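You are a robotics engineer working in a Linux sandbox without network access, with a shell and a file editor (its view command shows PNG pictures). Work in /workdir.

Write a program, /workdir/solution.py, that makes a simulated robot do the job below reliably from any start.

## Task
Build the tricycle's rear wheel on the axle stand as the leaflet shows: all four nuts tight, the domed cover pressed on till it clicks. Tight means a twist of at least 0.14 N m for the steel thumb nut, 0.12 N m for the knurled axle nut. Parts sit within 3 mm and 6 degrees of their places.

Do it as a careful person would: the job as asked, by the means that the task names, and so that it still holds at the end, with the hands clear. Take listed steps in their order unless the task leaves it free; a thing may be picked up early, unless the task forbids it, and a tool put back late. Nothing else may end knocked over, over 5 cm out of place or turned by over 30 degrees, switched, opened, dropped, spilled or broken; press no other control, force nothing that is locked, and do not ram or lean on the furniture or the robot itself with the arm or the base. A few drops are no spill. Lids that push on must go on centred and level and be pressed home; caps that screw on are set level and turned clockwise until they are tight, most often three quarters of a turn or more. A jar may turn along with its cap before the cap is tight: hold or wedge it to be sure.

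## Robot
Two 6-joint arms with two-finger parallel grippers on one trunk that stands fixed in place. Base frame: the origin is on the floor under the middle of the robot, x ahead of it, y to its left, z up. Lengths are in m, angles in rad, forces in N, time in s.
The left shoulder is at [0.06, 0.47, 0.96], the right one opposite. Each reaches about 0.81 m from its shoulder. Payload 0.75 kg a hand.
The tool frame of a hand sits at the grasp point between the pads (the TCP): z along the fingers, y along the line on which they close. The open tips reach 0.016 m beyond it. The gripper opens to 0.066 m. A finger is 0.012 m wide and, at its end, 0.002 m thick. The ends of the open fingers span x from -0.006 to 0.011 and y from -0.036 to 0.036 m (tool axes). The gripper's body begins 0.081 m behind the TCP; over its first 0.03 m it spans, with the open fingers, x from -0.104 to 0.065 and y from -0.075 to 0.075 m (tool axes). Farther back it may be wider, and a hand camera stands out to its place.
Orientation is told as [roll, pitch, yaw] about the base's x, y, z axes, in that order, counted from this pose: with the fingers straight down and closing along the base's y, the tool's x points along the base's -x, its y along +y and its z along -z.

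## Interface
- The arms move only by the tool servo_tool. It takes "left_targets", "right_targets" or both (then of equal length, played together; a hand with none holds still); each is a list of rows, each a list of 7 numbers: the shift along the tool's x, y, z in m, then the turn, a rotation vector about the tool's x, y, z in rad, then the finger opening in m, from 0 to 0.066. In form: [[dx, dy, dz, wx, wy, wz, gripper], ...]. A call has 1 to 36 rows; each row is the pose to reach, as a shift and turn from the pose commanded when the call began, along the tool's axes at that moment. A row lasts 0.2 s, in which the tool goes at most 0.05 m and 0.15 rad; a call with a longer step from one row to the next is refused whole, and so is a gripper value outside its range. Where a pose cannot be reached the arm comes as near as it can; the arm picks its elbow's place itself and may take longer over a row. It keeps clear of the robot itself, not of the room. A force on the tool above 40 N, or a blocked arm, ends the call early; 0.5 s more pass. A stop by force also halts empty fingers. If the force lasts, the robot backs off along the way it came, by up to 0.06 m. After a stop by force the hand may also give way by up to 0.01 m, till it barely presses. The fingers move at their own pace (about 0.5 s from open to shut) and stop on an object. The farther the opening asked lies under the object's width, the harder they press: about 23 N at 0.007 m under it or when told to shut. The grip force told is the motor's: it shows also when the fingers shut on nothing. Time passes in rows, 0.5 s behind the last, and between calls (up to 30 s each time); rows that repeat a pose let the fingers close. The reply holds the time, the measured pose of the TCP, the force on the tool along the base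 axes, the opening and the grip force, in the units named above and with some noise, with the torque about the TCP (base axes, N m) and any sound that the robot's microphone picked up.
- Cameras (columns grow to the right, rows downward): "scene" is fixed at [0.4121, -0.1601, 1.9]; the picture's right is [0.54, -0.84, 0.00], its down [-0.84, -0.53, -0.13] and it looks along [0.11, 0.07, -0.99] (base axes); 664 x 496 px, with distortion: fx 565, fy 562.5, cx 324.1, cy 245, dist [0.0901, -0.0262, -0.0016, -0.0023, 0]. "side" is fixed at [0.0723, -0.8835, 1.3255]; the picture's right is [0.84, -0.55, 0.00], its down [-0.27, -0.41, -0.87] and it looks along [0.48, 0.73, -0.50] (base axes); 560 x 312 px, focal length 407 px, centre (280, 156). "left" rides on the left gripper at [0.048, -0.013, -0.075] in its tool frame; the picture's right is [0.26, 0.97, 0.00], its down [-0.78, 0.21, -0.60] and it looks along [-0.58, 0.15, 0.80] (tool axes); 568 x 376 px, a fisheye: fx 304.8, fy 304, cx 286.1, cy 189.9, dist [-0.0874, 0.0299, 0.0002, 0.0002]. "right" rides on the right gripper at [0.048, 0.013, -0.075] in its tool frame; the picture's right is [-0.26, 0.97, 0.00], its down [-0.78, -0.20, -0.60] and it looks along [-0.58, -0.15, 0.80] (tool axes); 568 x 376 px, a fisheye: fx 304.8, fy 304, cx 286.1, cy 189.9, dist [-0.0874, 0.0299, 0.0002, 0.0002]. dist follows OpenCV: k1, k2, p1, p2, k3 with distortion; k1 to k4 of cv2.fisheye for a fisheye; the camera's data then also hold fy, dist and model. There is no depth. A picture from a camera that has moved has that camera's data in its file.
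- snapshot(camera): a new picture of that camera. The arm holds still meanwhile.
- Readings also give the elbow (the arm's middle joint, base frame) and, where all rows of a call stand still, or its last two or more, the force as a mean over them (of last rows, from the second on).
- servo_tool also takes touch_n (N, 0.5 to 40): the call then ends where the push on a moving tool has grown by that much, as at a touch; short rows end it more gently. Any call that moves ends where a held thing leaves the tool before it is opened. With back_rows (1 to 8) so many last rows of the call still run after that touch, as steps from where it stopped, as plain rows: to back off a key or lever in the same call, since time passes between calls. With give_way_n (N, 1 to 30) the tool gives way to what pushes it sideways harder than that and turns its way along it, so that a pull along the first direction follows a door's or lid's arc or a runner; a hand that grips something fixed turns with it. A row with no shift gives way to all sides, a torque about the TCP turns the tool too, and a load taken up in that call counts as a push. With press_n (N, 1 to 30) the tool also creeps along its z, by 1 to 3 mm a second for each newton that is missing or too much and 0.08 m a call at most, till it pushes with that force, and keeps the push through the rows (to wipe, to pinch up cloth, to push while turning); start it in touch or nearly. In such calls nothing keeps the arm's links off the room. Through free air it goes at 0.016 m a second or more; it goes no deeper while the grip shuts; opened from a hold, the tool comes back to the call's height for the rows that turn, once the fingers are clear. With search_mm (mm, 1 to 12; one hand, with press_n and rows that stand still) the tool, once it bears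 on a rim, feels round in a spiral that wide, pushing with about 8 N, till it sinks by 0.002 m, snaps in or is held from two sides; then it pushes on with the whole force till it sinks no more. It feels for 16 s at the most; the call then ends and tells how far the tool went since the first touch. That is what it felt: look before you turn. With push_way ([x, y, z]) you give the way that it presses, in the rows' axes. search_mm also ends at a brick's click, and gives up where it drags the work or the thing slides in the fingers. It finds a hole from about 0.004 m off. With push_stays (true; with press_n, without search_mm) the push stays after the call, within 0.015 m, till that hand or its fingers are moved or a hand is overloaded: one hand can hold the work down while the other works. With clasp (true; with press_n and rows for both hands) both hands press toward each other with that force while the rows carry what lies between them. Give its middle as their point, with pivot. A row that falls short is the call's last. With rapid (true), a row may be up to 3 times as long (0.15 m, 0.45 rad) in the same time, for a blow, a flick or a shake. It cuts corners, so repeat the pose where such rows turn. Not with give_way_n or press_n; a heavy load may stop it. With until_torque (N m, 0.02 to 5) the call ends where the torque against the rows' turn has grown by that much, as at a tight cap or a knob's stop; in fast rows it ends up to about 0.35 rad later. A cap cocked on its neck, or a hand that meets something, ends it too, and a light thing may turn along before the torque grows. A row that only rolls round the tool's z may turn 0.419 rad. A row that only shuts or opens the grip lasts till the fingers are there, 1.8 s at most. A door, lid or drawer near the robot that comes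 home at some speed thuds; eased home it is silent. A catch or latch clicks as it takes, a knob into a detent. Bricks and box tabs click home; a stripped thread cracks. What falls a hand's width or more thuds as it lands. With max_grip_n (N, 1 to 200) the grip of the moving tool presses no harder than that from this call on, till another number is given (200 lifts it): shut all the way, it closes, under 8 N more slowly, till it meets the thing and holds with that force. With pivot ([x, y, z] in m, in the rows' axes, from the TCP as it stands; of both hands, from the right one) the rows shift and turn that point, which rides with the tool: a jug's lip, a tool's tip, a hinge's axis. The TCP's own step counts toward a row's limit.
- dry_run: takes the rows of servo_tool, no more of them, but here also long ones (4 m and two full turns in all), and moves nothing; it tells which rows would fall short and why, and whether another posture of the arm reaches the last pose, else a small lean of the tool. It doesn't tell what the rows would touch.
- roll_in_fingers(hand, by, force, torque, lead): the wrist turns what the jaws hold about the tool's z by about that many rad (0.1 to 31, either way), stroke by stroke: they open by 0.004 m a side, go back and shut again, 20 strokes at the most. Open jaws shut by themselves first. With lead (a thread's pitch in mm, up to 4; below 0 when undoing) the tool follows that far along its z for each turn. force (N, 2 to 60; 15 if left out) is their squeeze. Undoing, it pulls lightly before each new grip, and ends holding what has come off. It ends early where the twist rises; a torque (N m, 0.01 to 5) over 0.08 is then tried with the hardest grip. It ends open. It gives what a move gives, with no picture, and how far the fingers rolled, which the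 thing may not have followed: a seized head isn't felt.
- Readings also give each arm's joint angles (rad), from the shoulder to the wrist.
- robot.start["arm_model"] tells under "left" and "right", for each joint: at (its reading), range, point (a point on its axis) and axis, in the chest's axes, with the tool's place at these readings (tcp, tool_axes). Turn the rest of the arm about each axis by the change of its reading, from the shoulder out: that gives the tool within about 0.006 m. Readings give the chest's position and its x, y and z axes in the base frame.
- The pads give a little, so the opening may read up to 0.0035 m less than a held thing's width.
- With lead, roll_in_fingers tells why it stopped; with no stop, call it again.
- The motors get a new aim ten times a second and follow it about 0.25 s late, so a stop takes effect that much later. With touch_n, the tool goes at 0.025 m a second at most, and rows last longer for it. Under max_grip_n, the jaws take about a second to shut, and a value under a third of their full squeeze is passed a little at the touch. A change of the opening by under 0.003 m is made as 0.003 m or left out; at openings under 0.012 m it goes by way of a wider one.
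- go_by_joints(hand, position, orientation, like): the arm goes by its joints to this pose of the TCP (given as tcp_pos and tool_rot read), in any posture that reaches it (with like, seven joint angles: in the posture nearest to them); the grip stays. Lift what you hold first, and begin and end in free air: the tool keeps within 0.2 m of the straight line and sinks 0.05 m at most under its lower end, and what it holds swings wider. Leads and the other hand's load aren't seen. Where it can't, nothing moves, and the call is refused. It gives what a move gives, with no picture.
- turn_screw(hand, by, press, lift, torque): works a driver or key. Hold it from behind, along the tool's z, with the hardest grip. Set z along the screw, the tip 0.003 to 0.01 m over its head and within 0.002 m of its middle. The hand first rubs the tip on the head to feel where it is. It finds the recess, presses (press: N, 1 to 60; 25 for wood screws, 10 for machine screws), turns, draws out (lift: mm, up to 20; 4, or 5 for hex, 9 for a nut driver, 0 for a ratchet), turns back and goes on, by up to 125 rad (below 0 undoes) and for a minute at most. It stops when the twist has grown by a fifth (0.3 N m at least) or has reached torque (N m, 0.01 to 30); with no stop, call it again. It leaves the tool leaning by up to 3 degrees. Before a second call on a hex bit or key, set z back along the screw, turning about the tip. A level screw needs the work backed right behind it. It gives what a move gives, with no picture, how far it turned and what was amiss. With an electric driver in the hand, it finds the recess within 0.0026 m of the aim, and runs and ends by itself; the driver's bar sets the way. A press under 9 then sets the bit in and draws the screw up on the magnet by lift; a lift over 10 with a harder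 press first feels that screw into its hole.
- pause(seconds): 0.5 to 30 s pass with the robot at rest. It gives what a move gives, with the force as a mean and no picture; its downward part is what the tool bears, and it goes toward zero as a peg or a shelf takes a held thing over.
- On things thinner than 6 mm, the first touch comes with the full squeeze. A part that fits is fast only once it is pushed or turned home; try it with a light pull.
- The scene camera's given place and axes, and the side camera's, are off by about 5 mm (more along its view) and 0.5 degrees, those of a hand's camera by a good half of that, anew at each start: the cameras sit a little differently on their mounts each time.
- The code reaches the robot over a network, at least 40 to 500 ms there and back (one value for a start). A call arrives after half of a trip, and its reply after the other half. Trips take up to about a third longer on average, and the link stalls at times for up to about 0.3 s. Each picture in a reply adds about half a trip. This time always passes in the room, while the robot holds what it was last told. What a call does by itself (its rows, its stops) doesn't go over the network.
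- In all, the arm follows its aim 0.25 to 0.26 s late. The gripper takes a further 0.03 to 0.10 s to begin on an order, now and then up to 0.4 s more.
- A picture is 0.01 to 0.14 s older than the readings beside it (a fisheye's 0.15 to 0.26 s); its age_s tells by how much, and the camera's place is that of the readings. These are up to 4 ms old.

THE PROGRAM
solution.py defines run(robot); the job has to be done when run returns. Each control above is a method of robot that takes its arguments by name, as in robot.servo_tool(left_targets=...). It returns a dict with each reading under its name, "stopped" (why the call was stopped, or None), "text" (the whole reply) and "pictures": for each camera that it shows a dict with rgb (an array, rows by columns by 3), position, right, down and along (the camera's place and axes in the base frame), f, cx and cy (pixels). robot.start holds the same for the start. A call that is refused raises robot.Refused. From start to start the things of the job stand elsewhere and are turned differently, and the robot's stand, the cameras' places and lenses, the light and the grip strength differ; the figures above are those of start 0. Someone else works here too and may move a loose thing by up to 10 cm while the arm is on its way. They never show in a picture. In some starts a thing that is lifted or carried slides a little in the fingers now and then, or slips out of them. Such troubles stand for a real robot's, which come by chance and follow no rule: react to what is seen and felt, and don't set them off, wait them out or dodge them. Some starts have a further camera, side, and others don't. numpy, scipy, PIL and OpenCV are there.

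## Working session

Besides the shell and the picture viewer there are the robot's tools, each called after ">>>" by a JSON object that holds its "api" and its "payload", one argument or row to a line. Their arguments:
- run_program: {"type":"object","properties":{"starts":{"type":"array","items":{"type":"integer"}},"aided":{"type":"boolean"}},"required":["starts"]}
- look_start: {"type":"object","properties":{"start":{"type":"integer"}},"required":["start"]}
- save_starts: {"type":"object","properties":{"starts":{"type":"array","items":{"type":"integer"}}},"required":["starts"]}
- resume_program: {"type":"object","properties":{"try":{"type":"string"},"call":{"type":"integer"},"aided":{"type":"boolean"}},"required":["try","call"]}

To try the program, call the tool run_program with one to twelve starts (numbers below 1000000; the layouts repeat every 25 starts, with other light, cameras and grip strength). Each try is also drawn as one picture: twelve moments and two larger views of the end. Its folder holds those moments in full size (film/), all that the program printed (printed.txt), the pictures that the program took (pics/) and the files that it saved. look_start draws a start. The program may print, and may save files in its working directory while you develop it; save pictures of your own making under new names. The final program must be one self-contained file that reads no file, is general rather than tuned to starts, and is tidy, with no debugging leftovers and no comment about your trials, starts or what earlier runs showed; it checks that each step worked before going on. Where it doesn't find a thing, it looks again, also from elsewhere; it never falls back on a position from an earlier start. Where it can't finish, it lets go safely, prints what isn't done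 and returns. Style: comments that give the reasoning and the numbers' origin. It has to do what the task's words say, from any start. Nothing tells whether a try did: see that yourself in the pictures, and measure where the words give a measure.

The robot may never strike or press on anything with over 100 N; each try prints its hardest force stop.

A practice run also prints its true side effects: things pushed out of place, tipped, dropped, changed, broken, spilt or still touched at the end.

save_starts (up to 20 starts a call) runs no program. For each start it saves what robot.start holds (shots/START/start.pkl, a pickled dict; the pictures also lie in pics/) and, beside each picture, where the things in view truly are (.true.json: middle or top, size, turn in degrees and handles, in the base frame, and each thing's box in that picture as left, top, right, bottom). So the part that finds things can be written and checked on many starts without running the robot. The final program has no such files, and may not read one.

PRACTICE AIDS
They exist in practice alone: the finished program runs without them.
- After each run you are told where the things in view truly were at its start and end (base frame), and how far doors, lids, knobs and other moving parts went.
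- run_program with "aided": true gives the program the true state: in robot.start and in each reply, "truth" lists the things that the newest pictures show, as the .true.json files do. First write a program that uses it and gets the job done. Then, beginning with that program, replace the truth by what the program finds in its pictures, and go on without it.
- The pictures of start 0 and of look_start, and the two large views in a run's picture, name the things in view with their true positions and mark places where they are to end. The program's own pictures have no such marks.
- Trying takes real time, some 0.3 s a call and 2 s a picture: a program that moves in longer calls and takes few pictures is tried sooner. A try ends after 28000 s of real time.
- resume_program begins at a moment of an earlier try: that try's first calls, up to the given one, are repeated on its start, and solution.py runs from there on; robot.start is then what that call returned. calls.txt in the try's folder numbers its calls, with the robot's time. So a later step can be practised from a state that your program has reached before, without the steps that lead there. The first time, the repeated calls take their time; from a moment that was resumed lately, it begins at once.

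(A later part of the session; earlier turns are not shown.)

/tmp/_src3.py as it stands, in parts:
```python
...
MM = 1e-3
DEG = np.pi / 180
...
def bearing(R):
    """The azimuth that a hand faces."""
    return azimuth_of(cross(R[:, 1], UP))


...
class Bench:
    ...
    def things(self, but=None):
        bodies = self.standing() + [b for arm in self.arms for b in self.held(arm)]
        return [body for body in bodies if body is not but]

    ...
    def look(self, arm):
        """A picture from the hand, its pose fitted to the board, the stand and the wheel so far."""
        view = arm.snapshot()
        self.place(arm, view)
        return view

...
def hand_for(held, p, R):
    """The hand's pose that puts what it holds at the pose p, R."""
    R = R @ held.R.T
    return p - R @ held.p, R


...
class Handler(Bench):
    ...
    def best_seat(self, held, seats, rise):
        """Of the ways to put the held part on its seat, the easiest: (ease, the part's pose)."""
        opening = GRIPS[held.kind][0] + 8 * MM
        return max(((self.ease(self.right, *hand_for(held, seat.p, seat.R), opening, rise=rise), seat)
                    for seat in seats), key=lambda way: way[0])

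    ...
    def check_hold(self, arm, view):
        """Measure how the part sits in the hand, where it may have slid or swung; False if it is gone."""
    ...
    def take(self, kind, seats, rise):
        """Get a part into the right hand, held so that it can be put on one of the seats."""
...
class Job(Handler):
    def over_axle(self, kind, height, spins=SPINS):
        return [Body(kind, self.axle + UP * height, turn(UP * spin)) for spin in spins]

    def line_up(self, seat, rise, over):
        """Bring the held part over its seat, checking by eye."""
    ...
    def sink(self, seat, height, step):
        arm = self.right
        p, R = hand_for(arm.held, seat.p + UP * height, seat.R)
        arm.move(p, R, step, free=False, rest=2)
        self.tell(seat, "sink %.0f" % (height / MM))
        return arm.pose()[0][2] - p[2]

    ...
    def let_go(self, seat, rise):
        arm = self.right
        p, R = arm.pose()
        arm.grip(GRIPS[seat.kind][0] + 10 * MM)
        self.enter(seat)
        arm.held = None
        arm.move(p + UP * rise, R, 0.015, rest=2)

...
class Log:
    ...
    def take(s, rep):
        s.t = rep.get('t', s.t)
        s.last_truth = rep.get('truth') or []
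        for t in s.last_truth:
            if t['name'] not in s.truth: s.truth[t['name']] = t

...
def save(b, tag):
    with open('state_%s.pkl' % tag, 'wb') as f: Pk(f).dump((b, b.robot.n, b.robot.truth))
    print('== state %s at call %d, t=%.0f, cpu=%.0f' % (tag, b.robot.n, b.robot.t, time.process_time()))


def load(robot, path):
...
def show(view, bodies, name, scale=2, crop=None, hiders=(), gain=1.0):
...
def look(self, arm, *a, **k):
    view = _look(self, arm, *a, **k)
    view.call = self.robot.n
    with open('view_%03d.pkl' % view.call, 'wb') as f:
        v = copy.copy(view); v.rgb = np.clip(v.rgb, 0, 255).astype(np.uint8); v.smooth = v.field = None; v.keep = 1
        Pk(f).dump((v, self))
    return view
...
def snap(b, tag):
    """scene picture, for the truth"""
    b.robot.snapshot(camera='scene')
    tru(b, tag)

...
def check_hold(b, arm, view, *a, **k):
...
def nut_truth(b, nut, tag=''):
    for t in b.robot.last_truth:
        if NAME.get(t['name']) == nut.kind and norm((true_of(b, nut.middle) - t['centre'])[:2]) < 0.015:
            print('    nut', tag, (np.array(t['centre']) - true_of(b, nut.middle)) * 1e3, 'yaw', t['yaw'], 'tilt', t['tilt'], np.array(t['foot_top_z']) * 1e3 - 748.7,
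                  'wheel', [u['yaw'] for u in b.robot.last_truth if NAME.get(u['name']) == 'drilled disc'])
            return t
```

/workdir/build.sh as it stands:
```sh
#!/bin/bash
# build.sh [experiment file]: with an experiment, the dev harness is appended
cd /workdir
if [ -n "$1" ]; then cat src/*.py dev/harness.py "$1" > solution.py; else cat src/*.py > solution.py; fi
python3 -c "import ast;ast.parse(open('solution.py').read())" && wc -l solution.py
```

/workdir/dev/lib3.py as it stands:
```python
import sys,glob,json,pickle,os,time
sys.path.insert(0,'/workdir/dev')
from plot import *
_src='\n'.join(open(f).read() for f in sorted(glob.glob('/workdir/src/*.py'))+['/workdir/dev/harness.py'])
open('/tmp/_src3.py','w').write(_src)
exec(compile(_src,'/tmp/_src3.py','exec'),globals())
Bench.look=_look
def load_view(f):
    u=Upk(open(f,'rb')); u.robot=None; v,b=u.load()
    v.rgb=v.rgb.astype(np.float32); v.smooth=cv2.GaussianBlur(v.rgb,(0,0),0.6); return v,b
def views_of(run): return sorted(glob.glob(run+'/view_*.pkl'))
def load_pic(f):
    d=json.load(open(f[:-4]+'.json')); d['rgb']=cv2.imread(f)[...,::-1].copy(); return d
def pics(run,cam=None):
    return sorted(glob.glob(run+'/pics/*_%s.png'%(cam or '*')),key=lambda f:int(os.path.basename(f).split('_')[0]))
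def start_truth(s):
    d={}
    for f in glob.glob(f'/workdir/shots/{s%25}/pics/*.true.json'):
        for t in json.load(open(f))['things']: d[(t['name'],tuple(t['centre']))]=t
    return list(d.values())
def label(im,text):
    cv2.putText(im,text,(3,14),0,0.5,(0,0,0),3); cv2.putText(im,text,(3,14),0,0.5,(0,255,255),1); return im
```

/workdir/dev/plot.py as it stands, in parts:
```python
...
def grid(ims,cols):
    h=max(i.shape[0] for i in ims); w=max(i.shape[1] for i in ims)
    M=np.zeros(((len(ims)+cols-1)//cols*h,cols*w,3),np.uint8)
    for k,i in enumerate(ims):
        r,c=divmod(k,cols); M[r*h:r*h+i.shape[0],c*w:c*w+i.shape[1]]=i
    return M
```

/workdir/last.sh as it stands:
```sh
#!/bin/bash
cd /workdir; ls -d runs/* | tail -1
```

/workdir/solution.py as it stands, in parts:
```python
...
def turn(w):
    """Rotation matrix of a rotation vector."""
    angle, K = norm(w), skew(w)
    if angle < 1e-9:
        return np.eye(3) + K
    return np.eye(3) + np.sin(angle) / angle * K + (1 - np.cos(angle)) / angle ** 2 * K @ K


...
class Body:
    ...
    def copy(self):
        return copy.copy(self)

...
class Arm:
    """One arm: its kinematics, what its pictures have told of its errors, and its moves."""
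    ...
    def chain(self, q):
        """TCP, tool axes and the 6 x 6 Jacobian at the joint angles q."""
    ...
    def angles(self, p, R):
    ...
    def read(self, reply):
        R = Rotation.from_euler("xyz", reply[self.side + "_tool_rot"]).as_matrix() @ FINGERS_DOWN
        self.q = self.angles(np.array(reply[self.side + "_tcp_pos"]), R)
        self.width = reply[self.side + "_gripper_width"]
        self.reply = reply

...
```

```bash
cd /workdir; cat $(./last.sh)/out.txt | cut -c1-200 | head -70
```

```text
 [531] first az 0.1 [-0.   0.4 -1. ] F [-9.8 -1.5 -1.2] T [12.8 -5.9  6. ] w 21.1 nut [(30.0, 89.3, 0)] [-50.0, -45.0, -90.0] aim-q [-11.7   2.7  10.5]
 [536] turned 0 az -3.6 [ 0.8 -0.2  2.1] F [-4.7 -1.8 -0.5] T [ 16.6 -16.7  13. ] w 20.6 nut [(-46.0, 89.3, 0)] [-50.0, -45.0, -90.0] aim-q [-8.3  5.6 12.8]
 [541] turned 1 az -3.7 [-1.1  1.2 -0.1] F [-10.   -2.1   1.2] T [ 18.5 -12.    9. ] w 20.6 nut [(-112.0, 89.3, 0)] [-50.0, -45.0, -90.0] aim-q [-10.1  -2.1  10.4]
 [546] turned 2 az -3.7 [-0.4  1.  -0.1] F [-6.4 -1.   2.2] T [5.2 6.2 2. ] w 20.9 nut [(173.0, 89.3, 0)] [-50.0, -45.0, -90.0] aim-q [-9.4 -6.4 12.6]
 [551] turned 3 az -3.8 [0.3 0.3 0.2] F [-3.1  0.8  1.4] T [ 5.  20.6  2. ] w 20.6 nut [(100.0, 88.3, 0)] [-50.0, -45.0, -90.0] aim-q [-9.6 -6.  11.1]
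 [556] turned 4 az -3.7 [ 0.2  0.8 -0.6] F [-4.6 -3.  -2.2] T [ 17.6 -11.4  12. ] w 21.1 nut [(27.0, 88.3, 0)] [-49.0, -44.0, -89.0] aim-q [-3.5  0.   5.8]
 [561] turned 5 az -3.7 [-0.   1.7  0.1] F [-12.7  -2.    2.3] T [12. -9.  4.] w 20.6 nut [(-49.0, 88.3, 0)] [-49.0, -44.0, -89.0] aim-q [-11.   -8.9  12.9]
 [566] turned 6 az -3.7 [0.2 1.3 1.7] F [-7.4 -2.1  0.8] T [  4.  -12.2   9. ] w 21.1 nut [(-122.0, 88.3, 0)] [-49.0, -44.0, -89.0] aim-q [-8.3 -2.   7.7]
 [571] turned 7 az -3.5 [-0.6  2.2  0.8] F [-13.1  -2.    2.5] T [ 4.8 -9.1  9. ] w 20.6 nut [(163.0, 87.3, 0)] [-49.0, -43.0, -89.0] aim-q [-12.4  -4.6  13.1]
 [576] turned 8 az -3.6 [-0.2  1.6  0.2] F [-7.8 -2.   0.4] T [ 13.5 -12.3   9. ] w 21.1 nut [(88.0, 87.3, 0)] [-49.0, -43.0, -89.0] aim-q [-3.6  1.4  4.4]
 [581] turned 9 az -3.6 [-0.4  2.  -0.3] F [-10.   -1.8   0.9] T [  2.8 -23.3   7. ] w 20.6 nut [(13.0, 87.3, 0)] [-49.0, -42.0, -89.0] aim-q [-6.3 -5.4  7.4]
 [586] turned 10 az -3.4 [-0.4  1.9  1. ] F [-0.5 -0.6  0. ] T [ 3.3  5.  -2. ] w 20.9 nut [(-61.0, 87.3, 0)] [-49.0, -42.0, -89.0] aim-q [-4.6 -3.   8.7]
 [591] turned 11 az -3.3 [-0.8  2.2  0.5] F [-13.6  -1.3   3.1] T [ 5.7  7.  13. ] w 20.6 nut [(-137.0, 86.3, 0)] [-49.0, -42.0, -89.0] aim-q [-11.2  -2.5  15.6]
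 [596] turned 12 az -3.2 [0.4 1.4 0.1] F [-6.2 -2.   1.2] T [10.6 -5.7 12. ] w 20.9 nut [(150.0, 86.3, 0)] [-49.0, -41.0, -89.0] aim-q [-3.   9.2  7.1]
 [601] turned 13 az -3.8 [-1.2  3.2 -0.8] F [-15.9  -1.9   2.4] T [  8.5 -12.7   7. ] w 20.6 nut [(73.0, 86.3, 0)] [-49.0, -41.0, -89.0] aim-q [ -8.8 -14.9   9.4]
 [606] turned 14 az -3.6 [-0.2  2.4 -1. ] F [-8.7 -1.4  0.4] T [ 9.8 -8.8  9. ] w 21.1 nut [(-2.0, 85.3, 0)] [-49.0, -41.0, -89.0] aim-q [-5.6 -3.2  6.7]
 [611] turned 15 az -4.1 [0.  2.1 0.4] F [-14.5  -1.6   2.1] T [  3.2 -15.2   2. ] w 20.6 nut [(-77.0, 85.3, 0)] [-49.0, -39.0, -89.0] aim-q [-2.9 -9.1  2.4]
 [616] turned 16 az -3.6 [ 0.1  2.  -1.8] F [-8.5 -1.7 -0.3] T [  7.9 -13.5   9. ] w 21.1 nut [(-152.0, 85.3, 0)] [-49.0, -39.0, -89.0] aim-q [-10.2  -1.8  12.1]
 [621] turned 17 az -3.4 [-0.6  2.7 -0.3] F [-7.8 -0.9  0.3] T [21.4 -5.6  9. ] w 20.6 nut [(133.0, 85.3, 0)] [-49.0, -38.0, -89.0] aim-q [-6.2  3.3  6.2]
 [626] turned 18 az -3.3 [-0.5  2.8  1.7] F [-6.5 -0.9  1. ] T [10.3 -0.7  5. ] w 21.1 nut [(57.0, 84.3, 0)] [-49.0, -36.0, -89.0] aim-q [-4.3 -1.3  9.8]
 [631] turned 19 az -3.6 [-0.8  3.6  0. ] F [-15.8  -1.9   3.6] T [ 9.2 -6.   6. ] w 20.6 nut [(-18.0, 84.3, 0)] [-49.0, -35.0, -89.0] aim-q [-9.1 -8.6  8.8]
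 [636] turned 20 az -3.2 [0.4 2.1 0.3] F [-5.9 -1.2 -0.4] T [  9.  -11.8  10. ] w 21.1 nut [(-92.0, 84.3, 0)] [-49.0, -32.0, -89.0] aim-q [-8.6  0.2 13.9]
 [641] turned 21 az -3.2 [-0.6  3.   0.3] F [-12.3  -2.1   3.5] T [ 9.1  1.2 10. ] w 20.6 nut [(-167.0, 84.3, 0)] [-49.0, -25.0, -89.0] aim-q [-10.4   2.8  12.8]
 [646] turned 22 az -3.5 [0.  3.2 0.7] F [-14.9  -1.5   3.4] T [ 5.4 -8.3  9. ] w 20.9 nut [(120.0, 83.3, 0)] [-49.0, -20.0, -89.0] aim-q [-14.9  -9.6  18.3]
 [651] turned 23 az -3.3 [-0.1  3.1 -2.4] F [-6.3 -1.6 -1.9] T [20.3 -7.2 12. ] w 20.6 nut [(42.0, 83.3, 0)] [-49.0, -8.0, -89.0] aim-q [-10.9  10.4   7.2]
 [656] turned 24 az -3.4 [-0.1  2.9  2.4] F [-8.8 -2.2  2.9] T [12.3 -6.8  8. ] w 21.1 nut [(-33.0, 83.3, 0)] [-49.0, -4.0, -89.0] aim-q [-1.7  0.9  5.7]
 [661] turned 25 az -3.3 [-0.8  3.7 -0.8] F [-6.9 -2.2 -0.7] T [16.5 -9.5 10. ] w 20.6 nut [(-108.0, 83.3, 0)] [-49.0, 8.0, -89.0] aim-q [-8.5  4.2  8.9]
 [666] turned 26 az -3.0 [0.1 3.  1.2] F [-7.3 -2.3  0.1] T [ 8.4 -9.1 11. ] w 21.1 nut [(179.0, 82.3, 0)] [-49.0, 17.0, -89.0] aim-q [-11.1   6.1  15.2]
 [671] turned 27 az -3.4 [-1.   3.9 -1.3] F [-11.8   0.4   2.4] T [7.2 3.7 6. ] w 20.6 nut [(103.0, 82.3, 0)] [-49.0, 31.0, -89.0] aim-q [-3.4  4.4  3.6]
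== state k27 at call 671, t=1214, cpu=1
   [675] stopped: stopped in row 11 (right hand): the torque grew by the amount asked; the commanded pose is now the measured one
 [676] turned 28 az 13.5 [-0.2  3.2  1.7] F [1.3 0.3 4.1] T [-10.4  15.1 -17. ] w 20.6 nut [(56.0, 82.3, 0)] [-49.0, 44.0, -89.0] aim-q [0. 0. 0.]
   [680] stopped: stopped in row 3 (right hand): the torque grew by the amount asked; the commanded pose is now the measured one
 [681] turned 29 az 59.7 [-0.9  2.1  1.1] F [-1.6  1.8 -3.6] T [ -4.1  -8.1 -23. ] w 20.6 nut [(44.0, 82.3, 0)] [-49.0, 53.0, -89.0] aim-q [0. 0. 0.]
   [685] stopped: stopped in row 4 (right hand): the torque grew by the amount asked; the commanded pose is now the measured one
 [686] turned 30 az 53.4 [-0.2  2.7  0.4] F [ 0.9  0.3 -3.2] T [ -4.9  -3.9 -18. ] w 20.6 nut [(40.0, 82.3, 0)] [-49.0, 53.0, -90.0] aim-q [0. 0. 0.]
   [690] stopped: stopped in row 5 (right hand): the torque grew by the amount asked; the commanded pose is now the measured one
 [691] turned 31 az 51.5 [-0.5  2.7  2.8] F [-0.5  0.1 -3.7] T [-11.  -6.  -4.] w 20.6 nut [(40.0, 82.3, 0)] [-49.0, 53.0, -89.0] aim-q [0. 0. 0.]
   [695] stopped: stopped in row 5 (right hand): the torque grew by the amount asked; the commanded pose is now the measured one
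 [696] turned 32 az 52.1 [-0.7  2.8  0.3] F [-2.5  1.  -3.2] T [-14.3  -7.4 -10. ] w 20.6 nut [(40.0, 82.3, 0)] [-49.0, 53.0, -90.0] aim-q [0. 0. 0.]
 [701] turned 33 az -2.9 [0.2 3.8 0.1] F [-8.6 -2.  -0.4] T [ 3.1 -4.4 26. ] w 20.6 nut [(40.0, 82.3, 0)] [-49.0, 53.0, -90.0] aim-q [-15.3  -4.3  26.5]
 [706] turned 34 az -2.9 [1.4 3.1 0.6] F [-9.1 -0.9  0.5] T [ 2.2 -0.3 25. ] w 20.6 nut [(40.0, 82.3, 0)] [-49.0, 66.0, -90.0] aim-q [-19.4 -13.4  34.4]
  truth end studded disc [ 1.   3.  52.3] yaw 72.0 tilt 0 [36.3 68.3]
  truth end tyre [ 1.   3.  50.3] yaw 46.0 tilt 0 [39.3 61.3]
  truth end drilled disc [ 1.   3.  58.3] yaw -49.0 tilt 0 [50.3 66.3]
  truth end washer [ 1.   3.  78.3] yaw 66.0 tilt 0 [76.3 81.3]
  truth end thumb nut [-41.   17.   63.3] yaw -130.0 tilt 0 [53.3 73.3]
  truth end axle nut [ 1.   3.  88.3] yaw 40.0 tilt 0 [82.3 94.3]
== state an_tight at call 710, t=1270, cpu=3
end: calls 710 t=1270 cpu=3
```

```bash
cd /workdir; cat > exp/e15.py <<'EOF'

def go(robot):
    b = load(robot, '/workdir/runs/028_start0/state_an_tight.pkl')
    arm = b.right
    b.axle = b.axle + (0, 0.003, 0); b.wheel.p = b.axle; b.stand.p = b.stand.p + (0, 0.003, 0)
    kind, H, entry = 'cover', 82, 94
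    seats = b.over_axle(kind, H * MM); rise = (entry - H) * MM
    b.take(kind, seats, rise + 14 * MM)
    ease, seat = b.best_seat(arm.held, seats, rise + 14 * MM)
    print('ease', ease, bearing(hand_for(arm.held, seat.p, seat.R)[1]) / DEG); assert ease > 0
    b.line_up(seat, rise, rise + 14 * MM)
    b.seat = seat
    save(b, 'cover_lined')
    for h in (8, 4, 0, -5, -10, -15, -20, -25, -30, -35, -40):
        lag = b.sink(seat, h * MM, 0.006)
        print('     lag %.1f' % (lag / MM), [l for l in arm.reply['text'].split('\n') if not l.startswith(('left', 'right', 't:', 'chest'))][:3])
        b.check_hold(arm, b.look(arm)); nut_truth(b, seat)
    b.sink(seat, 0, 0.01)
    b.let_go(seat, 0.05)
    b.look(arm)
    snap(b, 'end')
    save(b, 'cover')
EOF
./build.sh exp/e15.py
```

```text
1726 solution.py
```

>>> {"api": "resume_program", "payload": {
  "try": "028_start0",
  "call": 710,
  "aided": true
}}

```text
start 0: the program ran to its end; ended at 1337 s after 46 calls; force stops 0; side effects: none; picture: runs/029_start0/film.png
truly, at the start (base frame, m): black axle collar middle [0.509, 0.331, 0.746], turned 153.0 degrees; studded wheel disc middle [0.706, -0.311, 0.765], turned 179.0 degrees; solid tyre middle [0.671, 0.221, 0.76], turned -178.0 degrees; drilled wheel disc middle [0.532, -0.495, 0.756], turned -87.0 degrees; nylon wheel bush middle [0.531, 0.243, 0.758], turned -22.0 degrees; thick axle washer middle [0.49, 0.13, 0.759], turned -90.0 degrees; steel thumb nut middle [0.476, -0.13, 0.759], turned -173.0 degrees; steel thumb nut middle [0.473, -0.091, 0.759], turned -1.0 degrees; steel thumb nut middle [0.536, -0.304, 0.759], turned 66.0 degrees; knurled axle nut middle [0.479, 0.049, 0.755], turned 79.0 degrees; domed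 axle cover middle [0.452, -0.031, 0.759], turned 21.0 degrees
truly, at the end (base frame, m): studded wheel disc middle [0.634, -0.101, 0.801], turned 72.0 degrees; solid tyre middle [0.634, -0.101, 0.799], turned 45.0 degrees; drilled wheel disc middle [0.633, -0.101, 0.807], turned -49.0 degrees; nylon wheel bush middle [0.634, -0.101, 0.816], turned 41.0 degrees; thick axle washer middle [0.633, -0.101, 0.827], turned 65.0 degrees; steel thumb nut middle [0.478, -0.129, 0.759], turned -173.0 degrees; steel thumb nut middle [0.592, -0.087, 0.812], turned -130.0 degrees; steel thumb nut middle [0.538, -0.303, 0.759], turned 66.0 degrees; domed axle cover middle [0.633, -0.101, 0.841], turned 44.0 degrees; axle stand middle [0.633, -0.101, 0.795], turned -90.0 degrees; wheel board middle [0.602, -0.099, 0.752], turned -90.0 degrees; wheel leaflet middle [0.926, -0.171, 0.873], turned -93.0 degrees
```

```bash
cd /workdir; cat $(./last.sh)/out.txt | grep -v "hold:" | cut -c1-260 | head -90
```

```text
take cover merit 0.63 slant 40
pick cover moved [0.9 0.6 0.2] match 0.48 tilt 0.1
  at [-1.7  3.1 -5.4] [ 0.8 -0.2  0.3]
  width 36.5 of 38.0 22.9 [-0.8  0.5  0.1]
    est-truth [-0.6 -1.8 -0.9] tilt 1.0/1
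ease 0.7906523806806215 30.01545768905278
    est-truth [-1.1 -1.6 -1.5] tilt 1.4/1
  [726] lined [-2.   2.1 14.5] tilt [0.6 0.4 0.1] F [ 9.5  0.4 -1.8] T [ 2.7  8.8 -1. ] w 36.5
    est-truth [-0.1 -2.  -1. ] tilt 0.4/0
  [729] lined [-0.1  0.7 14.2] tilt [0.1 0.1 0.2] F [ 5.3 -0.  -1.5] T [-3.6 -8.3 -3. ] w 36.5
== state cover_lined at call 729, t=1301, cpu=3
  [730] sink 8 [-0.2  0.3  9.9] tilt [ 0.  -0.2  0.2] F [ 0.  -0.2  1.8] T [-1.1  4.1  1. ] w 36.5
     lag 1.9 []
    est-truth [-0.1 -2.1 -1.2] tilt 0.2/0
    nut  [ 0.   2.  10.8] yaw 41.0 tilt 0 [ 92.3 113.3] wheel [-49.0]
  [732] sink 4 [-0.1  0.4  7.2] tilt [-0.1 -0.2  0.1] F [-5.6 -0.3  2.1] T [-2.2  0.1  5. ] w 36.5
     lag 3.2 []
    est-truth [-0.1 -2.5 -0.8] tilt 0.3/0
    nut  [0.  3.  7.8] yaw 41.0 tilt 0 [ 90.3 111.3] wheel [-49.0]
  [734] sink 0 [0.4 1.2 4.7] tilt [ 0.3 -0.4  0. ] F [ 1.  -0.2  1.9] T [5.2 5.1 0. ] w 36.5
     lag 4.7 []
    est-truth [-0.4 -2.1 -1.2] tilt 0.5/1
    nut  [0.  3.  5.8] yaw 41.0 tilt 1 [ 87.3 108.3] wheel [-49.0]
  [736] sink -5 [ 0.8  0.1 -0. ] tilt [ 0.1 -0.5 -0. ] F [-5.  -0.2  2.3] T [-1.1 12.2  2. ] w 36.5
     lag 5.0 []
    est-truth [-0.4 -2.4 -0.7] tilt 0.6/1
    nut  [1.  3.  0.8] yaw 40.0 tilt 1 [ 83.3 104.3] wheel [-49.0]
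  [738] sink -10 [ 2.2  0.6 -0.2] tilt [-0.1 -0.7  0.2] F [-8.4 -0.8  6.5] T [2.  3.5 3. ] w 36.5
     lag 9.8 []
    est-truth [ 0.6 -2.6 -1.1] tilt 0.6/0
    nut  [1.  4.  0.8] yaw 41.0 tilt 0 [ 82.3 104.3] wheel [-49.0]
   [740] ['heard: snap']
  [740] sink -15 [ 3.   0.6 -2.5] tilt [ 0.1 -0.8  0. ] F [-8.6  0.2 12.5] T [-12.3  26.7   0. ] w 36.2
     lag 12.5 ['heard: snap']
    est-truth [ 0.2 -1.4 -4. ] tilt 8.8/1
    nut  [ 1.   3.  -0.2] yaw 42.0 tilt 1 [ 81.3 103.3] wheel [-49.0]
  [742] sink -20 [ 3.4  0.7 -3.9] tilt [ 0.3 -1.2  0.1] F [-0.9  0.1  5.3] T [ 2.  24.1 -4. ] w 36.2
     lag 16.0 []
    est-truth [ 0.4 -1.7 -2.3] tilt 4.5/0
    nut  [ 1.   3.  -0.2] yaw 43.0 tilt 0 [ 82.3 103.3] wheel [-49.0]
  [744] sink -25 [ 4.4  0.2 -4.4] tilt [ 0.5 -0.8  0.5] F [-11.2  -1.2  12.6] T [-3.9  9.2 -6. ] w 36.2
     lag 20.5 []
    est-truth [ 0.4 -2.6 -1. ] tilt 2.1/0
    nut  [ 1.   3.  -0.2] yaw 45.0 tilt 0 [ 82.3 103.3] wheel [-49.0]
  [746] sink -30 [ 5.8 -0.5 -4.6] tilt [ 0.6 -1.9  0.4] F [-10.8  -2.   15.5] T [ 2.6  4.3 -3. ] w 35.8
     lag 25.3 []
    est-truth [-0.3 -4.3 -0.6] tilt 2.0/0
    nut  [ 1.   4.  -0.2] yaw 45.0 tilt 0 [ 82.3 103.3] wheel [-49.0]
  [748] sink -35 [ 8.  -0.7 -6.6] tilt [ 0.6 -2.3  0.5] F [-6.9 -1.5 14.8] T [14.8  4.9  2. ] w 33.4
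     lag 28.4 []
    est-truth [ 6.2 -0.6 -6.6] tilt 2.5/0
    nut  [ 1.   4.  -0.2] yaw 45.0 tilt 0 [ 82.3 103.3] wheel [-49.0]
  [750] sink -40 [ 9.1 -0.8 -7.1] tilt [ 0.1 -2.6  0.2] F [-11.3  -2.4  18.8] T [-16.3  15.6  -5. ] w 33.1
     lag 32.9 []
    est-truth [ 6.4 -0.9 -6.6] tilt 2.5/0
    nut  [ 1.   4.  -0.2] yaw 45.0 tilt 0 [ 82.3 103.3] wheel [-49.0]
  [752] sink 0 [-1.5  0.3 -4.9] tilt [-0.3  0.2  0.6] F [12.5  0.5 -9.4] T [-12.9 -15.6  13. ] w 33.1
  truth end studded disc [-6.  -1.  52.3] yaw 72.0 tilt 0 [36.3 68.3]
  truth end tyre [-6.  -1.  50.3] yaw 45.0 tilt 0 [39.3 61.3]
  truth end drilled disc [-7.  -1.  58.3] yaw -49.0 tilt 0 [50.3 66.3]
  truth end bush [-6.  -1.  67.3] yaw 41.0 tilt 0 [58.3 76.3]
  truth end washer [-7.  -1.  78.3] yaw 65.0 tilt 0 [76.3 81.3]
  truth end thumb nut [-48.   13.   63.3] yaw -130.0 tilt 0 [53.3 73.3]
  truth end cover [-7.  -1.  92.3] yaw 44.0 tilt 0 [ 82.3 103.3]
== state cover at call 756, t=1335, cpu=8
end: calls 756 t=1335 cpu=8
```

```bash
cd /workdir; cat tmp/j1.py; python3 - <<'EOF'
import pickle
log=pickle.load(open('runs/029_start0/log.pkl','rb'))
for e in log:
    if e['n']==740: print(e['rep'].keys()); print(e['rep']['text'][-400:])
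EOF
```

```text
import sys; sys.path.insert(0,'dev')
from lib3 import *
# j1.py run state first last : aim and reading per call (mrad, relative)
run=sys.argv[1]; b=load(None,sys.argv[2]); a,z=int(sys.argv[3]),int(sys.argv[4])
arm=b.right; n0=pickle.load(open(run+'/log.pkl','rb'))
u=Upk(open(sys.argv[2],'rb')); u.robot=None; _,n,_=u.load()
aim=arm.aim.copy(); q=arm.q.copy(); print('extra',arm.extra_lead*1e3)
for e in n0:
    if e['n']<=n: continue
    rows=e['kw'].get('right_targets')
    if rows:
        p0,R0,_=arm.chain(aim); r=np.array(rows[-1]); new=arm.angles(p0+R0@r[:3],R0@turn(r[3:6]))
        arm.read(e['rep'])
        if a<=e['n']<=z: print(e['n'],len(rows),'daim',(new-aim)*1e3,'dq',(arm.q-q)*1e3,'aim-q',(new-arm.q)*1e3)
        aim=new; q=arm.q.copy()
dict_keys(['stopped', 'text', 't', 'left_tcp_pos', 'left_tool_rot', 'left_ft_force', 'left_mean force', 'left_torque', 'left_gripper_width', 'left_gripper_force', 'left_joint angles', 'left_elbow', 'right_tcp_pos', 'right_tool_rot', 'right_ft_force', 'right_mean force', 'right_torque', 'right_gripper_width', 'right_gripper_force', 'right_joint angles', 'right_elbow', "right joints allow a turn about the tool's z of", 'chest position', 'chest axes', 'heard', 'truth'])
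, 12.47]
right_torque: [-0.24, 0.17, 0.0]
right_gripper_width: 0.0362
right_gripper_force: 22.7
right_joint angles: [0.586, 0.908, 0.0, 0.991, -0.099, 0.513, 0.086]
right_elbow: [0.2868, -0.3189, 1.098]
right joints allow a turn about the tool's z of: [2.967, -3.142]
chest position: [-0.0004, -0.0002, 0.9599]
chest axes: [[1.0, 0.0, 0.0006], [0.0, 1.0, 0.0001], [-0.0006, -0.0001, 1.0]]
heard: snap
```

```bash
cd /workdir; python3 tmp/j1.py runs/029_start0 runs/028_start0/state_an_tight.pkl 711 730 | cut -c1-200
```

```text
extra [[ -0.   -9.2  23.3  -5.   -8.6  -1.3]
 [  4.1  -9.7   9.3  -3.5 -13.4   6.1]]
711 14 daim [ 119.2  -77.1  290.5  569.3  247.3 -715.2] dq [ 120.9 -125.4  302.5  558.9  240.4 -716.1] aim-q [ 4.9 15.9  1.6  4.8 -3.7  4.7]
713 13 daim [ 172.2 -151.1  520.  -916.9 -609.7 1282. ] dq [ 166.8 -148.2  518.6 -920.2 -612.2 1281. ] aim-q [10.3 13.1  3.1  8.1 -1.2  5.7]
715 6 daim [  5.2  49.5   1.2 -40.1 -21.1  52.3] dq [  4.8  49.5   5.6 -47.2 -23.8  60. ] aim-q [10.7 13.1 -1.4 15.2  1.5 -2.1]
716 2 daim [  0.7   1.3 -10.    7.3  -1.7 -14. ] dq [ 2.7  2.8 -6.5 11.8  4.4 -6.6] aim-q [ 8.7 11.7 -4.9 10.8 -4.7 -9.5]
717 3 daim [-14.7  25.4 -10.1 -26.8  -7.5  41.9] dq [ -5.3  24.7  -9.1 -20.7  -9.7  20.5] aim-q [-0.7 12.4 -5.9  4.6 -2.5 11.8]
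718 2 daim [14.3  0.4 -2.7  3.1 -3.4  2.2] dq [ 2.2  4.4 -7.7  4.6 -2.6  0.1] aim-q [11.4  8.4 -0.9  3.1 -3.3 13.9]
719 2 daim [  0.8 -33.9   2.6  -3.2   1.2   2.1] dq [  0.3 -12.1   1.4  -2.   -4.7   4.6] aim-q [ 11.8 -13.4   0.3   1.9   2.6  11.4]
720 1 daim [ 0.  0. -0.  0.  0. -0.] dq [ 2.1  0.1 -0.9  1.5  2.7  6.8] aim-q [  9.7 -13.5   1.1   0.4  -0.1   4.6]
721 7 daim [  1.6 -69.    4.6  74.8  32.  -95.2] dq [  3.1 -69.5   4.4  63.3  32.  -88. ] aim-q [  8.3 -13.    1.4  11.9  -0.1  -2.5]
723 16 daim [ -439.2   133.5  -493.6   857.9    -1.1 -1407.4] dq [ -429.4   113.5  -505.1   882.4    18.2 -1426. ] aim-q [ -1.6   6.9  13.  -12.6 -19.4  16.1]
725 2 daim [ -0.3 -28.5  28.9  -8.7 -38.4   6.2] dq [ -0.4  -0.2  19.8  -1.8 -40.7   1.3] aim-q [ -1.5 -21.4  22.1 -19.5 -17.1  21. ]
726 2 daim [ 1.6 -2.8  8.9 -5.5 -3.1  2.8] dq [  0.   -2.5  23.2  -1.7 -15.7   2.2] aim-q [  0.  -21.7   7.7 -23.3  -4.4  21.6]
728 2 daim [  2.2  36.2 -24.3   1.2   8.3   0.2] dq [ -0.3   9.5 -21.2 -14.1  18.5  13.5] aim-q [  2.5   5.    4.6  -8.  -14.6   8.3]
729 2 daim [  4.3 -29.1  13.5  13.3  -4.3 -19.2] dq [  0.4  -0.5   5.2   9.4  -9.4 -14.6] aim-q [  6.4 -23.6  12.9  -4.1  -9.4   3.7]
730 4 daim [ -0.   36.1   7.2 -14.3 -15.8  19.3] dq [ -0.2   1.5  14.3  -3.5 -20.7   2.2] aim-q [  6.6  11.    5.8 -14.9  -4.5  20.7]
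```

```bash
cd /workdir; ls runs | tr '\n' ' '; for r in runs/01[1-9]* runs/02*; do echo -n "$r: "; grep -h -o "runs/0[0-9]*_start[0-9]*/state_[a-z_0-9]*.pkl" $r/solution.py | head -1; grep -c stopped $r/out.txt; done 2>/dev/null | paste - - | tail -32
```

```text
003_start4 004_start0 005_start1 005_start12 005_start2 005_start24 006_start1 006_start10 006_start13 007_start0 007_start1 007_start10 007_start13 007_start2 007_start22 007_start4 007_start7 009_start0 010_start0 011_start0 012_start0 013_start0 014_start0 015_start0 016_start0 017_start0 018_start0 019_start0 020_start0 021_start0 022_start0 023_start0 024_start0 025_start0 026_start0 027_start0 028_start0 029_start0 runs/011_start0: 0	runs/012_start0: runs/011_start0/state_collar_done.pkl
0	runs/013_start0: runs/012_start0/state_sd_held.pkl
1	runs/014_start0: runs/012_start0/state_sd_held.pkl
0	runs/015_start0: runs/014_start0/state_sd_done.pkl
0	runs/016_start0: runs/014_start0/state_sd_done.pkl
0	runs/017_start0: runs/014_start0/state_sd_done.pkl
0	runs/018_start0: runs/017_start0/state_tyre_done.pkl
0	runs/019_start0: runs/017_start0/state_tyre_done.pkl
0	runs/020_start0: runs/017_start0/state_tyre_done.pkl
0	runs/021_start0: runs/020_start0/state_dd_done.pkl
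0	runs/022_start0: runs/021_start0/state_tn_on.pkl
0	runs/023_start0: runs/022_start0/state_tn_run.pkl
0	runs/024_start0: runs/023_start0/state_tn_run.pkl
0	runs/025_start0: runs/023_start0/state_tn_run.pkl
1	runs/026_start0: runs/025_start0/state_tn1.pkl
0	runs/027_start0: runs/026_start0/state_washer.pkl
0	runs/028_start0: runs/027_start0/state_an_on.pkl
5	runs/029_start0: runs/028_start0/state_an_tight.pkl
0	
```

```bash
cd /workdir; cat > tmp/j3.py <<'EOF'
import sys; sys.path.insert(0,'dev')
from lib3 import *
import re
def history(run):
    log=pickle.load(open(run+'/log.pkl','rb'))
    m=re.search(r"runs/0\d*_start\d*/state_[a-z_0-9]*.pkl",open(run+'/solution.py').read())
    if m:
        b=load(None,m.group(0)); arms=b.arms
    else:
        class R: start=pickle.load(open(run+'/start.pkl','rb'))
        arms=[Arm(R,s) for s in('left','right')]
    out=[]
    for e in log:
        for arm in arms:
            rows=e['kw'].get(arm.side+'_targets')
            if rows:
                p0,R0,_=arm.chain(arm.aim); A=np.array([arm.angles(p0+R0@np.array(r[:3]),R0@turn(np.array(r[3:6]))) for r in rows])
                q0=arm.q.copy(); a0=arm.aim.copy(); arm.read(e['rep']); arm.aim=A[-1]
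                if e['rep']['stopped']: return out
                r=e['rep']; W=np.r_[r.get(arm.side+'_mean force',r[arm.side+'_ft_force']),r[arm.side+'_torque']]
                out.append(dict(run=run,n=e['n'],side=arm.side,q=arm.q.copy(),q0=q0,a0=a0,A=A,tau=arm.chain(arm.q)[2].T@W,links=arm.links,w=arm.width,g=r[arm.side+'_gripper_force']))
    return out
if __name__=='__main__':
    np.set_printoptions(precision=4)
    H={r:history(r) for r in sorted(glob.glob('runs/00[5-7]*')+glob.glob('runs/011*')+glob.glob('runs/01[247]*')+glob.glob('runs/02[012]*'))}
    pickle.dump(H,open('tmp/hist.pkl','wb'))
    D=sum(H.values(),[]); print(len(D))
    for j in range(6):
        y=np.array([d['A'][-1][j]-d['q'][j] for d in D]); q=np.array([d['q'] for d in D]); u,f,h=D[0]['links']
        fa=f*np.sin(q[:,1]+q[:,2]); re_=u*np.sin(q[:,1])+fa
        X=np.c_[[d['tau'][j] for d in D],np.ones(len(D)),re_,fa]
        w=np.ones(len(D))
        for _ in range(10):
            c=np.linalg.lstsq(X*w[:,None],y*w,rcond=None)[0]; r=y-X@c; w=1/np.sqrt(1+(r/0.003)**2)
        print(j,'1/K',1/c[0],c[1:],'mad %.1f'%(1.48e3*np.median(abs(r))),'std %.1f'%(r.std()*1e3),'raw std %.1f'%(y.std()*1e3))
        k=0; s=''
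        for run,hh in H.items():
            if hh: s+=' %.1f'%(np.median(r[k:k+len(hh)])*1e3); k+=len(hh)
        print('    per run',s)
EOF
python3 tmp/j3.py
```

```text
Traceback (most recent call last):
  File "/workdir/tmp/j3.py", line 25, in <module>
    H={r:history(r) for r in sorted(glob.glob('runs/00[5-7]*')+glob.glob('runs/011*')+glob.glob('runs/01[247]*')+glob.glob('runs/02[012]*'))}
         ~~~~~~~^^^
  File "/workdir/tmp/j3.py", line 10, in history
    class R: start=pickle.load(open(run+'/start.pkl','rb'))
  File "/workdir/tmp/j3.py", line 10, in R
    class R: start=pickle.load(open(run+'/start.pkl','rb'))
                               ~~~~^^^^^^^^^^^^^^^^^^^^^^^
FileNotFoundError: [Errno 2] No such file or directory: 'runs/005_start1/start.pkl'
```

```bash
cd /workdir; sed -i "s/runs\/00\[5-7\]\*/runs\/00[67]*/" tmp/j3.py; ls runs/006_start1/*.pkl | head -3; python3 tmp/j3.py 2>&1 | tail -14
```

```text
runs/006_start1/cal2.pkl
runs/006_start1/log.pkl
Traceback (most recent call last):
  File "/workdir/tmp/j3.py", line 25, in <module>
    H={r:history(r) for r in sorted(glob.glob('runs/00[67]*')+glob.glob('runs/011*')+glob.glob('runs/01[247]*')+glob.glob('runs/02[012]*'))}
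         ~~~~~~~^^^
  File "/workdir/tmp/j3.py", line 10, in history
    class R: start=pickle.load(open(run+'/start.pkl','rb'))
  File "/workdir/tmp/j3.py", line 10, in R
    class R: start=pickle.load(open(run+'/start.pkl','rb'))
                               ~~~~^^^^^^^^^^^^^^^^^^^^^^^
FileNotFoundError: [Errno 2] No such file or directory: 'runs/006_start1/start.pkl'
```

```bash
cd /workdir; ls runs/*/start.pkl | head -12 | tr '\n' ' '; sed -i "s/runs\/00\[67\]\*/runs\/00[79]*/" tmp/j3.py;  python3 tmp/j3.py 2>&1 | tail -14
```

```text
runs/007_start0/start.pkl runs/007_start1/start.pkl runs/007_start10/start.pkl runs/007_start13/start.pkl runs/007_start2/start.pkl runs/007_start22/start.pkl runs/009_start0/start.pkl runs/010_start0/start.pkl runs/011_start0/start.pkl runs/012_start0/start.pkl runs/013_start0/start.pkl runs/014_start0/start.pkl Traceback (most recent call last):
  File "/workdir/tmp/j3.py", line 25, in <module>
    H={r:history(r) for r in sorted(glob.glob('runs/00[79]*')+glob.glob('runs/011*')+glob.glob('runs/01[247]*')+glob.glob('runs/02[012]*'))}
         ~~~~~~~^^^
  File "/workdir/tmp/j3.py", line 10, in history
    class R: start=pickle.load(open(run+'/start.pkl','rb'))
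  File "/workdir/tmp/j3.py", line 10, in R
    class R: start=pickle.load(open(run+'/start.pkl','rb'))
                               ~~~~^^^^^^^^^^^^^^^^^^^^^^^
FileNotFoundError: [Errno 2] No such file or directory: 'runs/007_start4/start.pkl'
```

```bash
cd /workdir; sed -i "s/glob.glob('runs\/02\[012\]\*'))}/glob.glob('runs\/02[012]*')) if os.path.exists(r+'\/start.pkl')}/" tmp/j3.py;  python3 tmp/j3.py 2>&1 | tail -14
```

```text
330
0 1/K -139.13452197381497 [ 0.0125 -0.0096 -0.0344] mad 4.5 std 5.5 raw std 6.4
    per run  0.8 0.6 -1.0 -1.9 1.7 -0.3 0.6 0.3 -2.0 0.7 1.6 1.8 -0.7 -0.9
1 1/K -364.86560004592087 [ 0.016  -0.0084 -0.0544] mad 7.0 std 10.8 raw std 12.4
    per run  -5.4 1.9 3.2 3.9 3.8 -0.6 -3.1 -0.1 -7.4 -4.1 1.7 -0.2 1.5 0.7
2 1/K -264.87777031478936 [-0.0231  0.0355  0.042 ] mad 7.2 std 9.0 raw std 10.2
    per run  -0.8 -1.8 0.2 -0.4 -1.3 3.0 3.3 0.6 -0.6 4.6 -4.8 -2.2 -1.7 2.2
3 1/K -23.952551111449566 [ 0.0471 -0.035  -0.1307] mad 10.3 std 12.2 raw std 12.5
    per run  0.4 5.2 4.8 2.4 -1.7 3.0 8.3 -0.5 -1.0 -7.7 3.1 -12.4 -4.1 0.6
4 1/K -517.3424506447788 [ 0.0017 -0.038   0.038 ] mad 5.8 std 6.8 raw std 8.6
    per run  3.4 4.0 0.8 3.1 0.5 -0.5 -0.5 -2.6 -1.0 1.2 0.7 1.8 0.4 1.9
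5 1/K -11.070781264128915 [-0.0197  0.0043  0.0681] mad 9.0 std 9.1 raw std 10.3
    per run  0.0 -0.7 -2.1 -1.7 3.7 -4.5 -1.6 -1.4 0.5 10.9 -0.1 8.3 -0.6 -5.6
```

```bash
cd /workdir; cat > tmp/j4.py <<'EOF'
import pickle,numpy as np
np.set_printoptions(precision=1,suppress=True,linewidth=220)
H=pickle.load(open('tmp/hist.pkl','rb'))
import sys
for run in sys.argv[1:]:
  print(run)
  for d in H['runs/'+run]:
    if d['side']!='right': continue
    A=np.vstack([d['a0'],d['A']])
    # direction of last aim movement above 3 mrad
    way=np.zeros(6)
    for j in range(6):
        dif=A[-1,j]-A[::-1,j]; k=np.flatnonzero(abs(dif)>0.003)
        if len(k): way[j]=np.sign(dif[k[0]])
    lead=(A[-1]-d['q'])*1e3; dq=(d['q']-d['q0'])*1e3; da=(A[-1]-A[0])*1e3
    print(d['n'],'%2d'%len(d['A']),' | '.join('%s%5.0f %5.0f L%5.1f'%(' +-'[int(way[j])],da[j],dq[j],lead[j]) for j in range(6)))
EOF
python3 tmp/j4.py 021_start0 020_start0
```

```text
021_start0
210 13 -  140   138 L  4.5 | +  174   149 L -8.4 | + -234  -257 L 24.1 | +   56    58 L-10.2 | -  954   967 L-18.2 | -  151   152 L -8.2
212 15 - -109   -96 L -8.5 | - -324  -308 L-25.2 | +  762   774 L 12.7 | +  575   567 L -2.3 | - -909  -914 L-13.1 | --1385 -1384 L -9.3
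214  3     -3    -1 L-10.8 | +   67    37 L  5.6 |      1     9 L  4.3 | +   35    42 L -9.8 | -  -33   -41 L -5.4 | -  -42   -47 L -3.7
215  2     -2    -2 L-10.8 | +    9     6 L  7.9 | -   -6    -1 L -0.3 |      0    -7 L -2.8 | +   12    14 L -6.8 |     -0    -3 L -0.7
216  6     -1    -1 L-10.2 | +   29    30 L  6.4 | -   -5     1 L -6.8 | +   22    27 L -7.4 | -  -31   -33 L -4.1 | -  -25   -19 L -6.0
217  2 +    8     1 L -2.3 | -  -17     1 L-11.5 | -   -6   -15 L  2.0 |      0    -2 L -4.7 | +   10    12 L -5.7 |     -1     0 L -7.1
218  2     -0    -0 L -2.2 | -  -12    -1 L-23.4 | +    8     1 L  9.3 |      1    -1 L -2.6 | -   -8    -3 L-10.6 |     -1    -2 L -6.0
219  1      0     1 L -2.8 |     -0    -1 L-22.1 |     -0     2 L  7.0 |     -0     8 L-10.6 |      0    -4 L -6.2 |      0    -6 L  0.1
220  7 +    4     0 L  0.8 | -  -66   -63 L-25.2 | -   -8     2 L -3.4 | -  -67   -66 L-12.0 | +   58    58 L -6.3 | +   78    70 L  8.2
222 18 -  -65   -56 L -8.9 | +  144   118 L  0.9 | + -415  -423 L  4.9 | - -611  -611 L-12.1 | -   88    87 L -5.8 | + 1250  1258 L  0.6
224  3 +   19     6 L  3.9 | +   18    19 L  0.0 |      2     2 L  4.9 | -  -10   -11 L-11.2 | -  -20   -14 L-11.8 | -   -7    -2 L -4.3
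226  2 -  -21   -11 L -6.1 | +    8     6 L  1.9 | -  -13    -1 L -6.8 | +   40    36 L -7.2 | -   -4    -9 L -6.9 | -  -18   -17 L -6.3
227  2 +   15     4 L  5.0 |      1     1 L  1.9 |     -1    -2 L -6.2 | -  -14   -10 L-11.7 | +    7    -0 L  0.1 | +   15     1 L  7.1
229  7      0     0 L  4.8 | +   13     9 L  5.4 | +   23     4 L 13.6 | +   12     4 L -4.0 | -  -33   -13 L-19.9 |      2     4 L  4.4
231 18 +   -2     0 L  2.8 | -  -10    -2 L -3.0 | +    9    19 L  3.4 | -  -17    -3 L-17.9 | +  -15   -24 L-10.9 | +    5    -3 L 11.9
233  4     -3    -1 L  0.5 | +   11     1 L  7.3 | +   11     2 L 12.3 |      2    -1 L-15.5 | -  -21    -8 L-23.8 | -   -5    -1 L  7.8
235 18 +    2    -5 L  8.0 | -   -2     3 L  2.6 | +  -16    -5 L  2.2 | -    1     4 L-19.0 | +   16     3 L-11.3 | +    3    -3 L 13.6
020_start0
178  7 +   64    59 L  7.0 | +   33     5 L -3.2 | +   24    14 L  7.8 | +  193   188 L-10.1 | +  134   134 L -5.1 | - -285  -281 L -1.2
180 14 - -672  -662 L -2.8 | - -261  -244 L-20.4 | +  375   399 L-15.6 | +  112   120 L-17.8 | +  454   435 L 13.9 | - -282  -291 L  8.6
182 17 +  266   262 L  2.1 | +   38    14 L  4.3 | +  333   317 L  0.2 | - -829  -824 L-23.3 | - -503  -499 L  9.7 | + 2021  2024 L  6.3
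184  3 -  -10    -0 L -7.9 | +   54    56 L  2.0 |     -2    -0 L -2.0 | -  -33   -25 L-31.6 | -  -24   -19 L  4.7 | +   44    34 L 15.9
185  2     -3    -1 L-10.3 | -  -18     0 L-16.7 |     -1    -1 L -2.2 |     -3    -1 L-33.0 | +   10     7 L  7.2 |      1     2 L 14.9
186  6     -3    -1 L-12.2 | +   46    23 L  7.1 |     -3    -2 L -2.4 | -  -23   -23 L-33.7 | -  -23   -22 L  6.3 | +   29    29 L 15.2
187  2     -2    -1 L-13.5 | +    4     4 L  7.6 |     -1    -4 L  0.9 |     -2    -1 L-34.1 | +    8     5 L 10.1 |      0    -1 L 17.0
188  2     -1    -0 L-14.9 |      1     2 L  7.3 |      1    -1 L  2.7 |     -1    -5 L-30.6 |      1     4 L  7.0 |      0    -0 L 17.6
189  1     -0    -2 L-13.1 |      0     2 L  5.6 |     -0     2 L  1.0 |      0   -12 L-18.7 |     -0    -1 L  8.4 |      0     9 L  9.0
190  7      1    -0 L-11.3 | -  -98   -67 L-25.4 |      3     5 L -1.5 | +   57    62 L-23.3 | +   46    46 L  8.7 | -  -85   -76 L -0.6
192 26 +  402   387 L  3.7 | +  294   268 L  0.5 | + -755  -757 L  0.5 | -  791   791 L-23.1 | - -248  -230 L -9.4 | +-1929 -1938 L  8.3
194  7 +    4     4 L  4.2 | +   43    41 L  2.7 | +   24    24 L  0.7 | +    6    -0 L-16.8 | -  -74   -71 L-12.1 | -  -10    -8 L  6.6
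195  2      1    -0 L  5.7 |      1     4 L  0.2 |     -0    -1 L  1.4 |      0     3 L-19.3 |     -3    -7 L -7.7 | +   14     1 L 19.8
197  2      1     3 L  4.1 |      3     7 L -4.2 | +    4     2 L  3.6 | +    4    -6 L -9.7 | -   -9     0 L-16.8 | -  -17    10 L -6.8
198  2 -  -17    -9 L -4.2 | -  -31    -5 L-31.0 |      2     9 L -3.4 |      3    21 L-28.5 | -   -3   -14 L -6.1 |     -3   -28 L 18.4
199  7 +   19     7 L  7.8 | +   48    10 L  6.9 | -   -4   -10 L  2.7 | -  -16   -30 L-14.5 | -  -24   -15 L-15.2 | +   18    29 L  7.8
200 18 +   -4     2 L  1.5 | -  -13     8 L-13.9 | -    1     3 L  0.7 | -    2     8 L-21.0 | -   16     7 L -6.3 | +   -0    -3 L 10.0
201  8 -   -8    -0 L -6.2 | +   35    21 L -0.0 | +    6    -1 L  7.8 | +    8     2 L-15.2 | -  -41   -28 L-19.6 | -  -10    -1 L  1.5
202 18 +    8     0 L  1.1 | -   -4     1 L -5.3 | -   -2    -2 L  7.6 | -  -10    -6 L-19.8 | -    7     1 L-13.9 | +   12     9 L  4.0
203 18 +   -0    -0 L  1.5 | -    0    -3 L -1.6 | -    0     7 L  0.5 | -   -0     1 L-20.6 | -   -0    -4 L-10.3 | +    0    -5 L  8.6
204 18 +   -0    -0 L  1.5 | -    0     6 L -7.5 | -    0   -12 L 12.9 | -   -0    -0 L-20.1 | -   -0     9 L-18.8 | +    0     1 L  7.8
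206  1      0    -0 L  1.6 |      0     1 L -8.2 |     -0    -0 L 13.2 |      0    -8 L-11.7 |      0    -6 L-12.5 |      0     9 L -0.9
207  9 +    3     2 L  3.1 | - -125   -99 L-33.9 | -  -68   -59 L  4.8 | +    8     6 L -9.1 | +  170   166 L -8.6 | -  -11    -5 L -7.0
```

```bash
cd /workdir; cat > tmp/d2.py <<'EOF'
import sys; sys.path.insert(0,'dev')
from lib3 import *
ims=[]
for f in ['runs/026_start0/view_435.pkl','runs/027_start0/view_521.pkl','runs/028_start0/view_709.pkl','runs/029_start0/view_755.pkl']:
    if not os.path.exists(f): print(f,'no'); continue
    v,b=load_view(f)
    ims.append(label(show(v,[b.board]+b.things(),None,1.5,(0,0,568,260),gain=1.0),'%s m%.2f n%d %s'%(f[-7:-4],v.match,v.seen,v.placed)))
cv2.imwrite('tmp/p.png',grid(ims,2))
EOF
ls runs/026_start0/view_43* runs/028_start0/view* runs/029_start0/view_75*; python3 tmp/d2.py
```

```text
runs/026_start0/view_430.pkl
runs/026_start0/view_432.pkl
runs/026_start0/view_435.pkl
runs/026_start0/view_439.pkl
runs/028_start0/view_709.pkl
runs/029_start0/view_751.pkl
runs/029_start0/view_755.pkl
```

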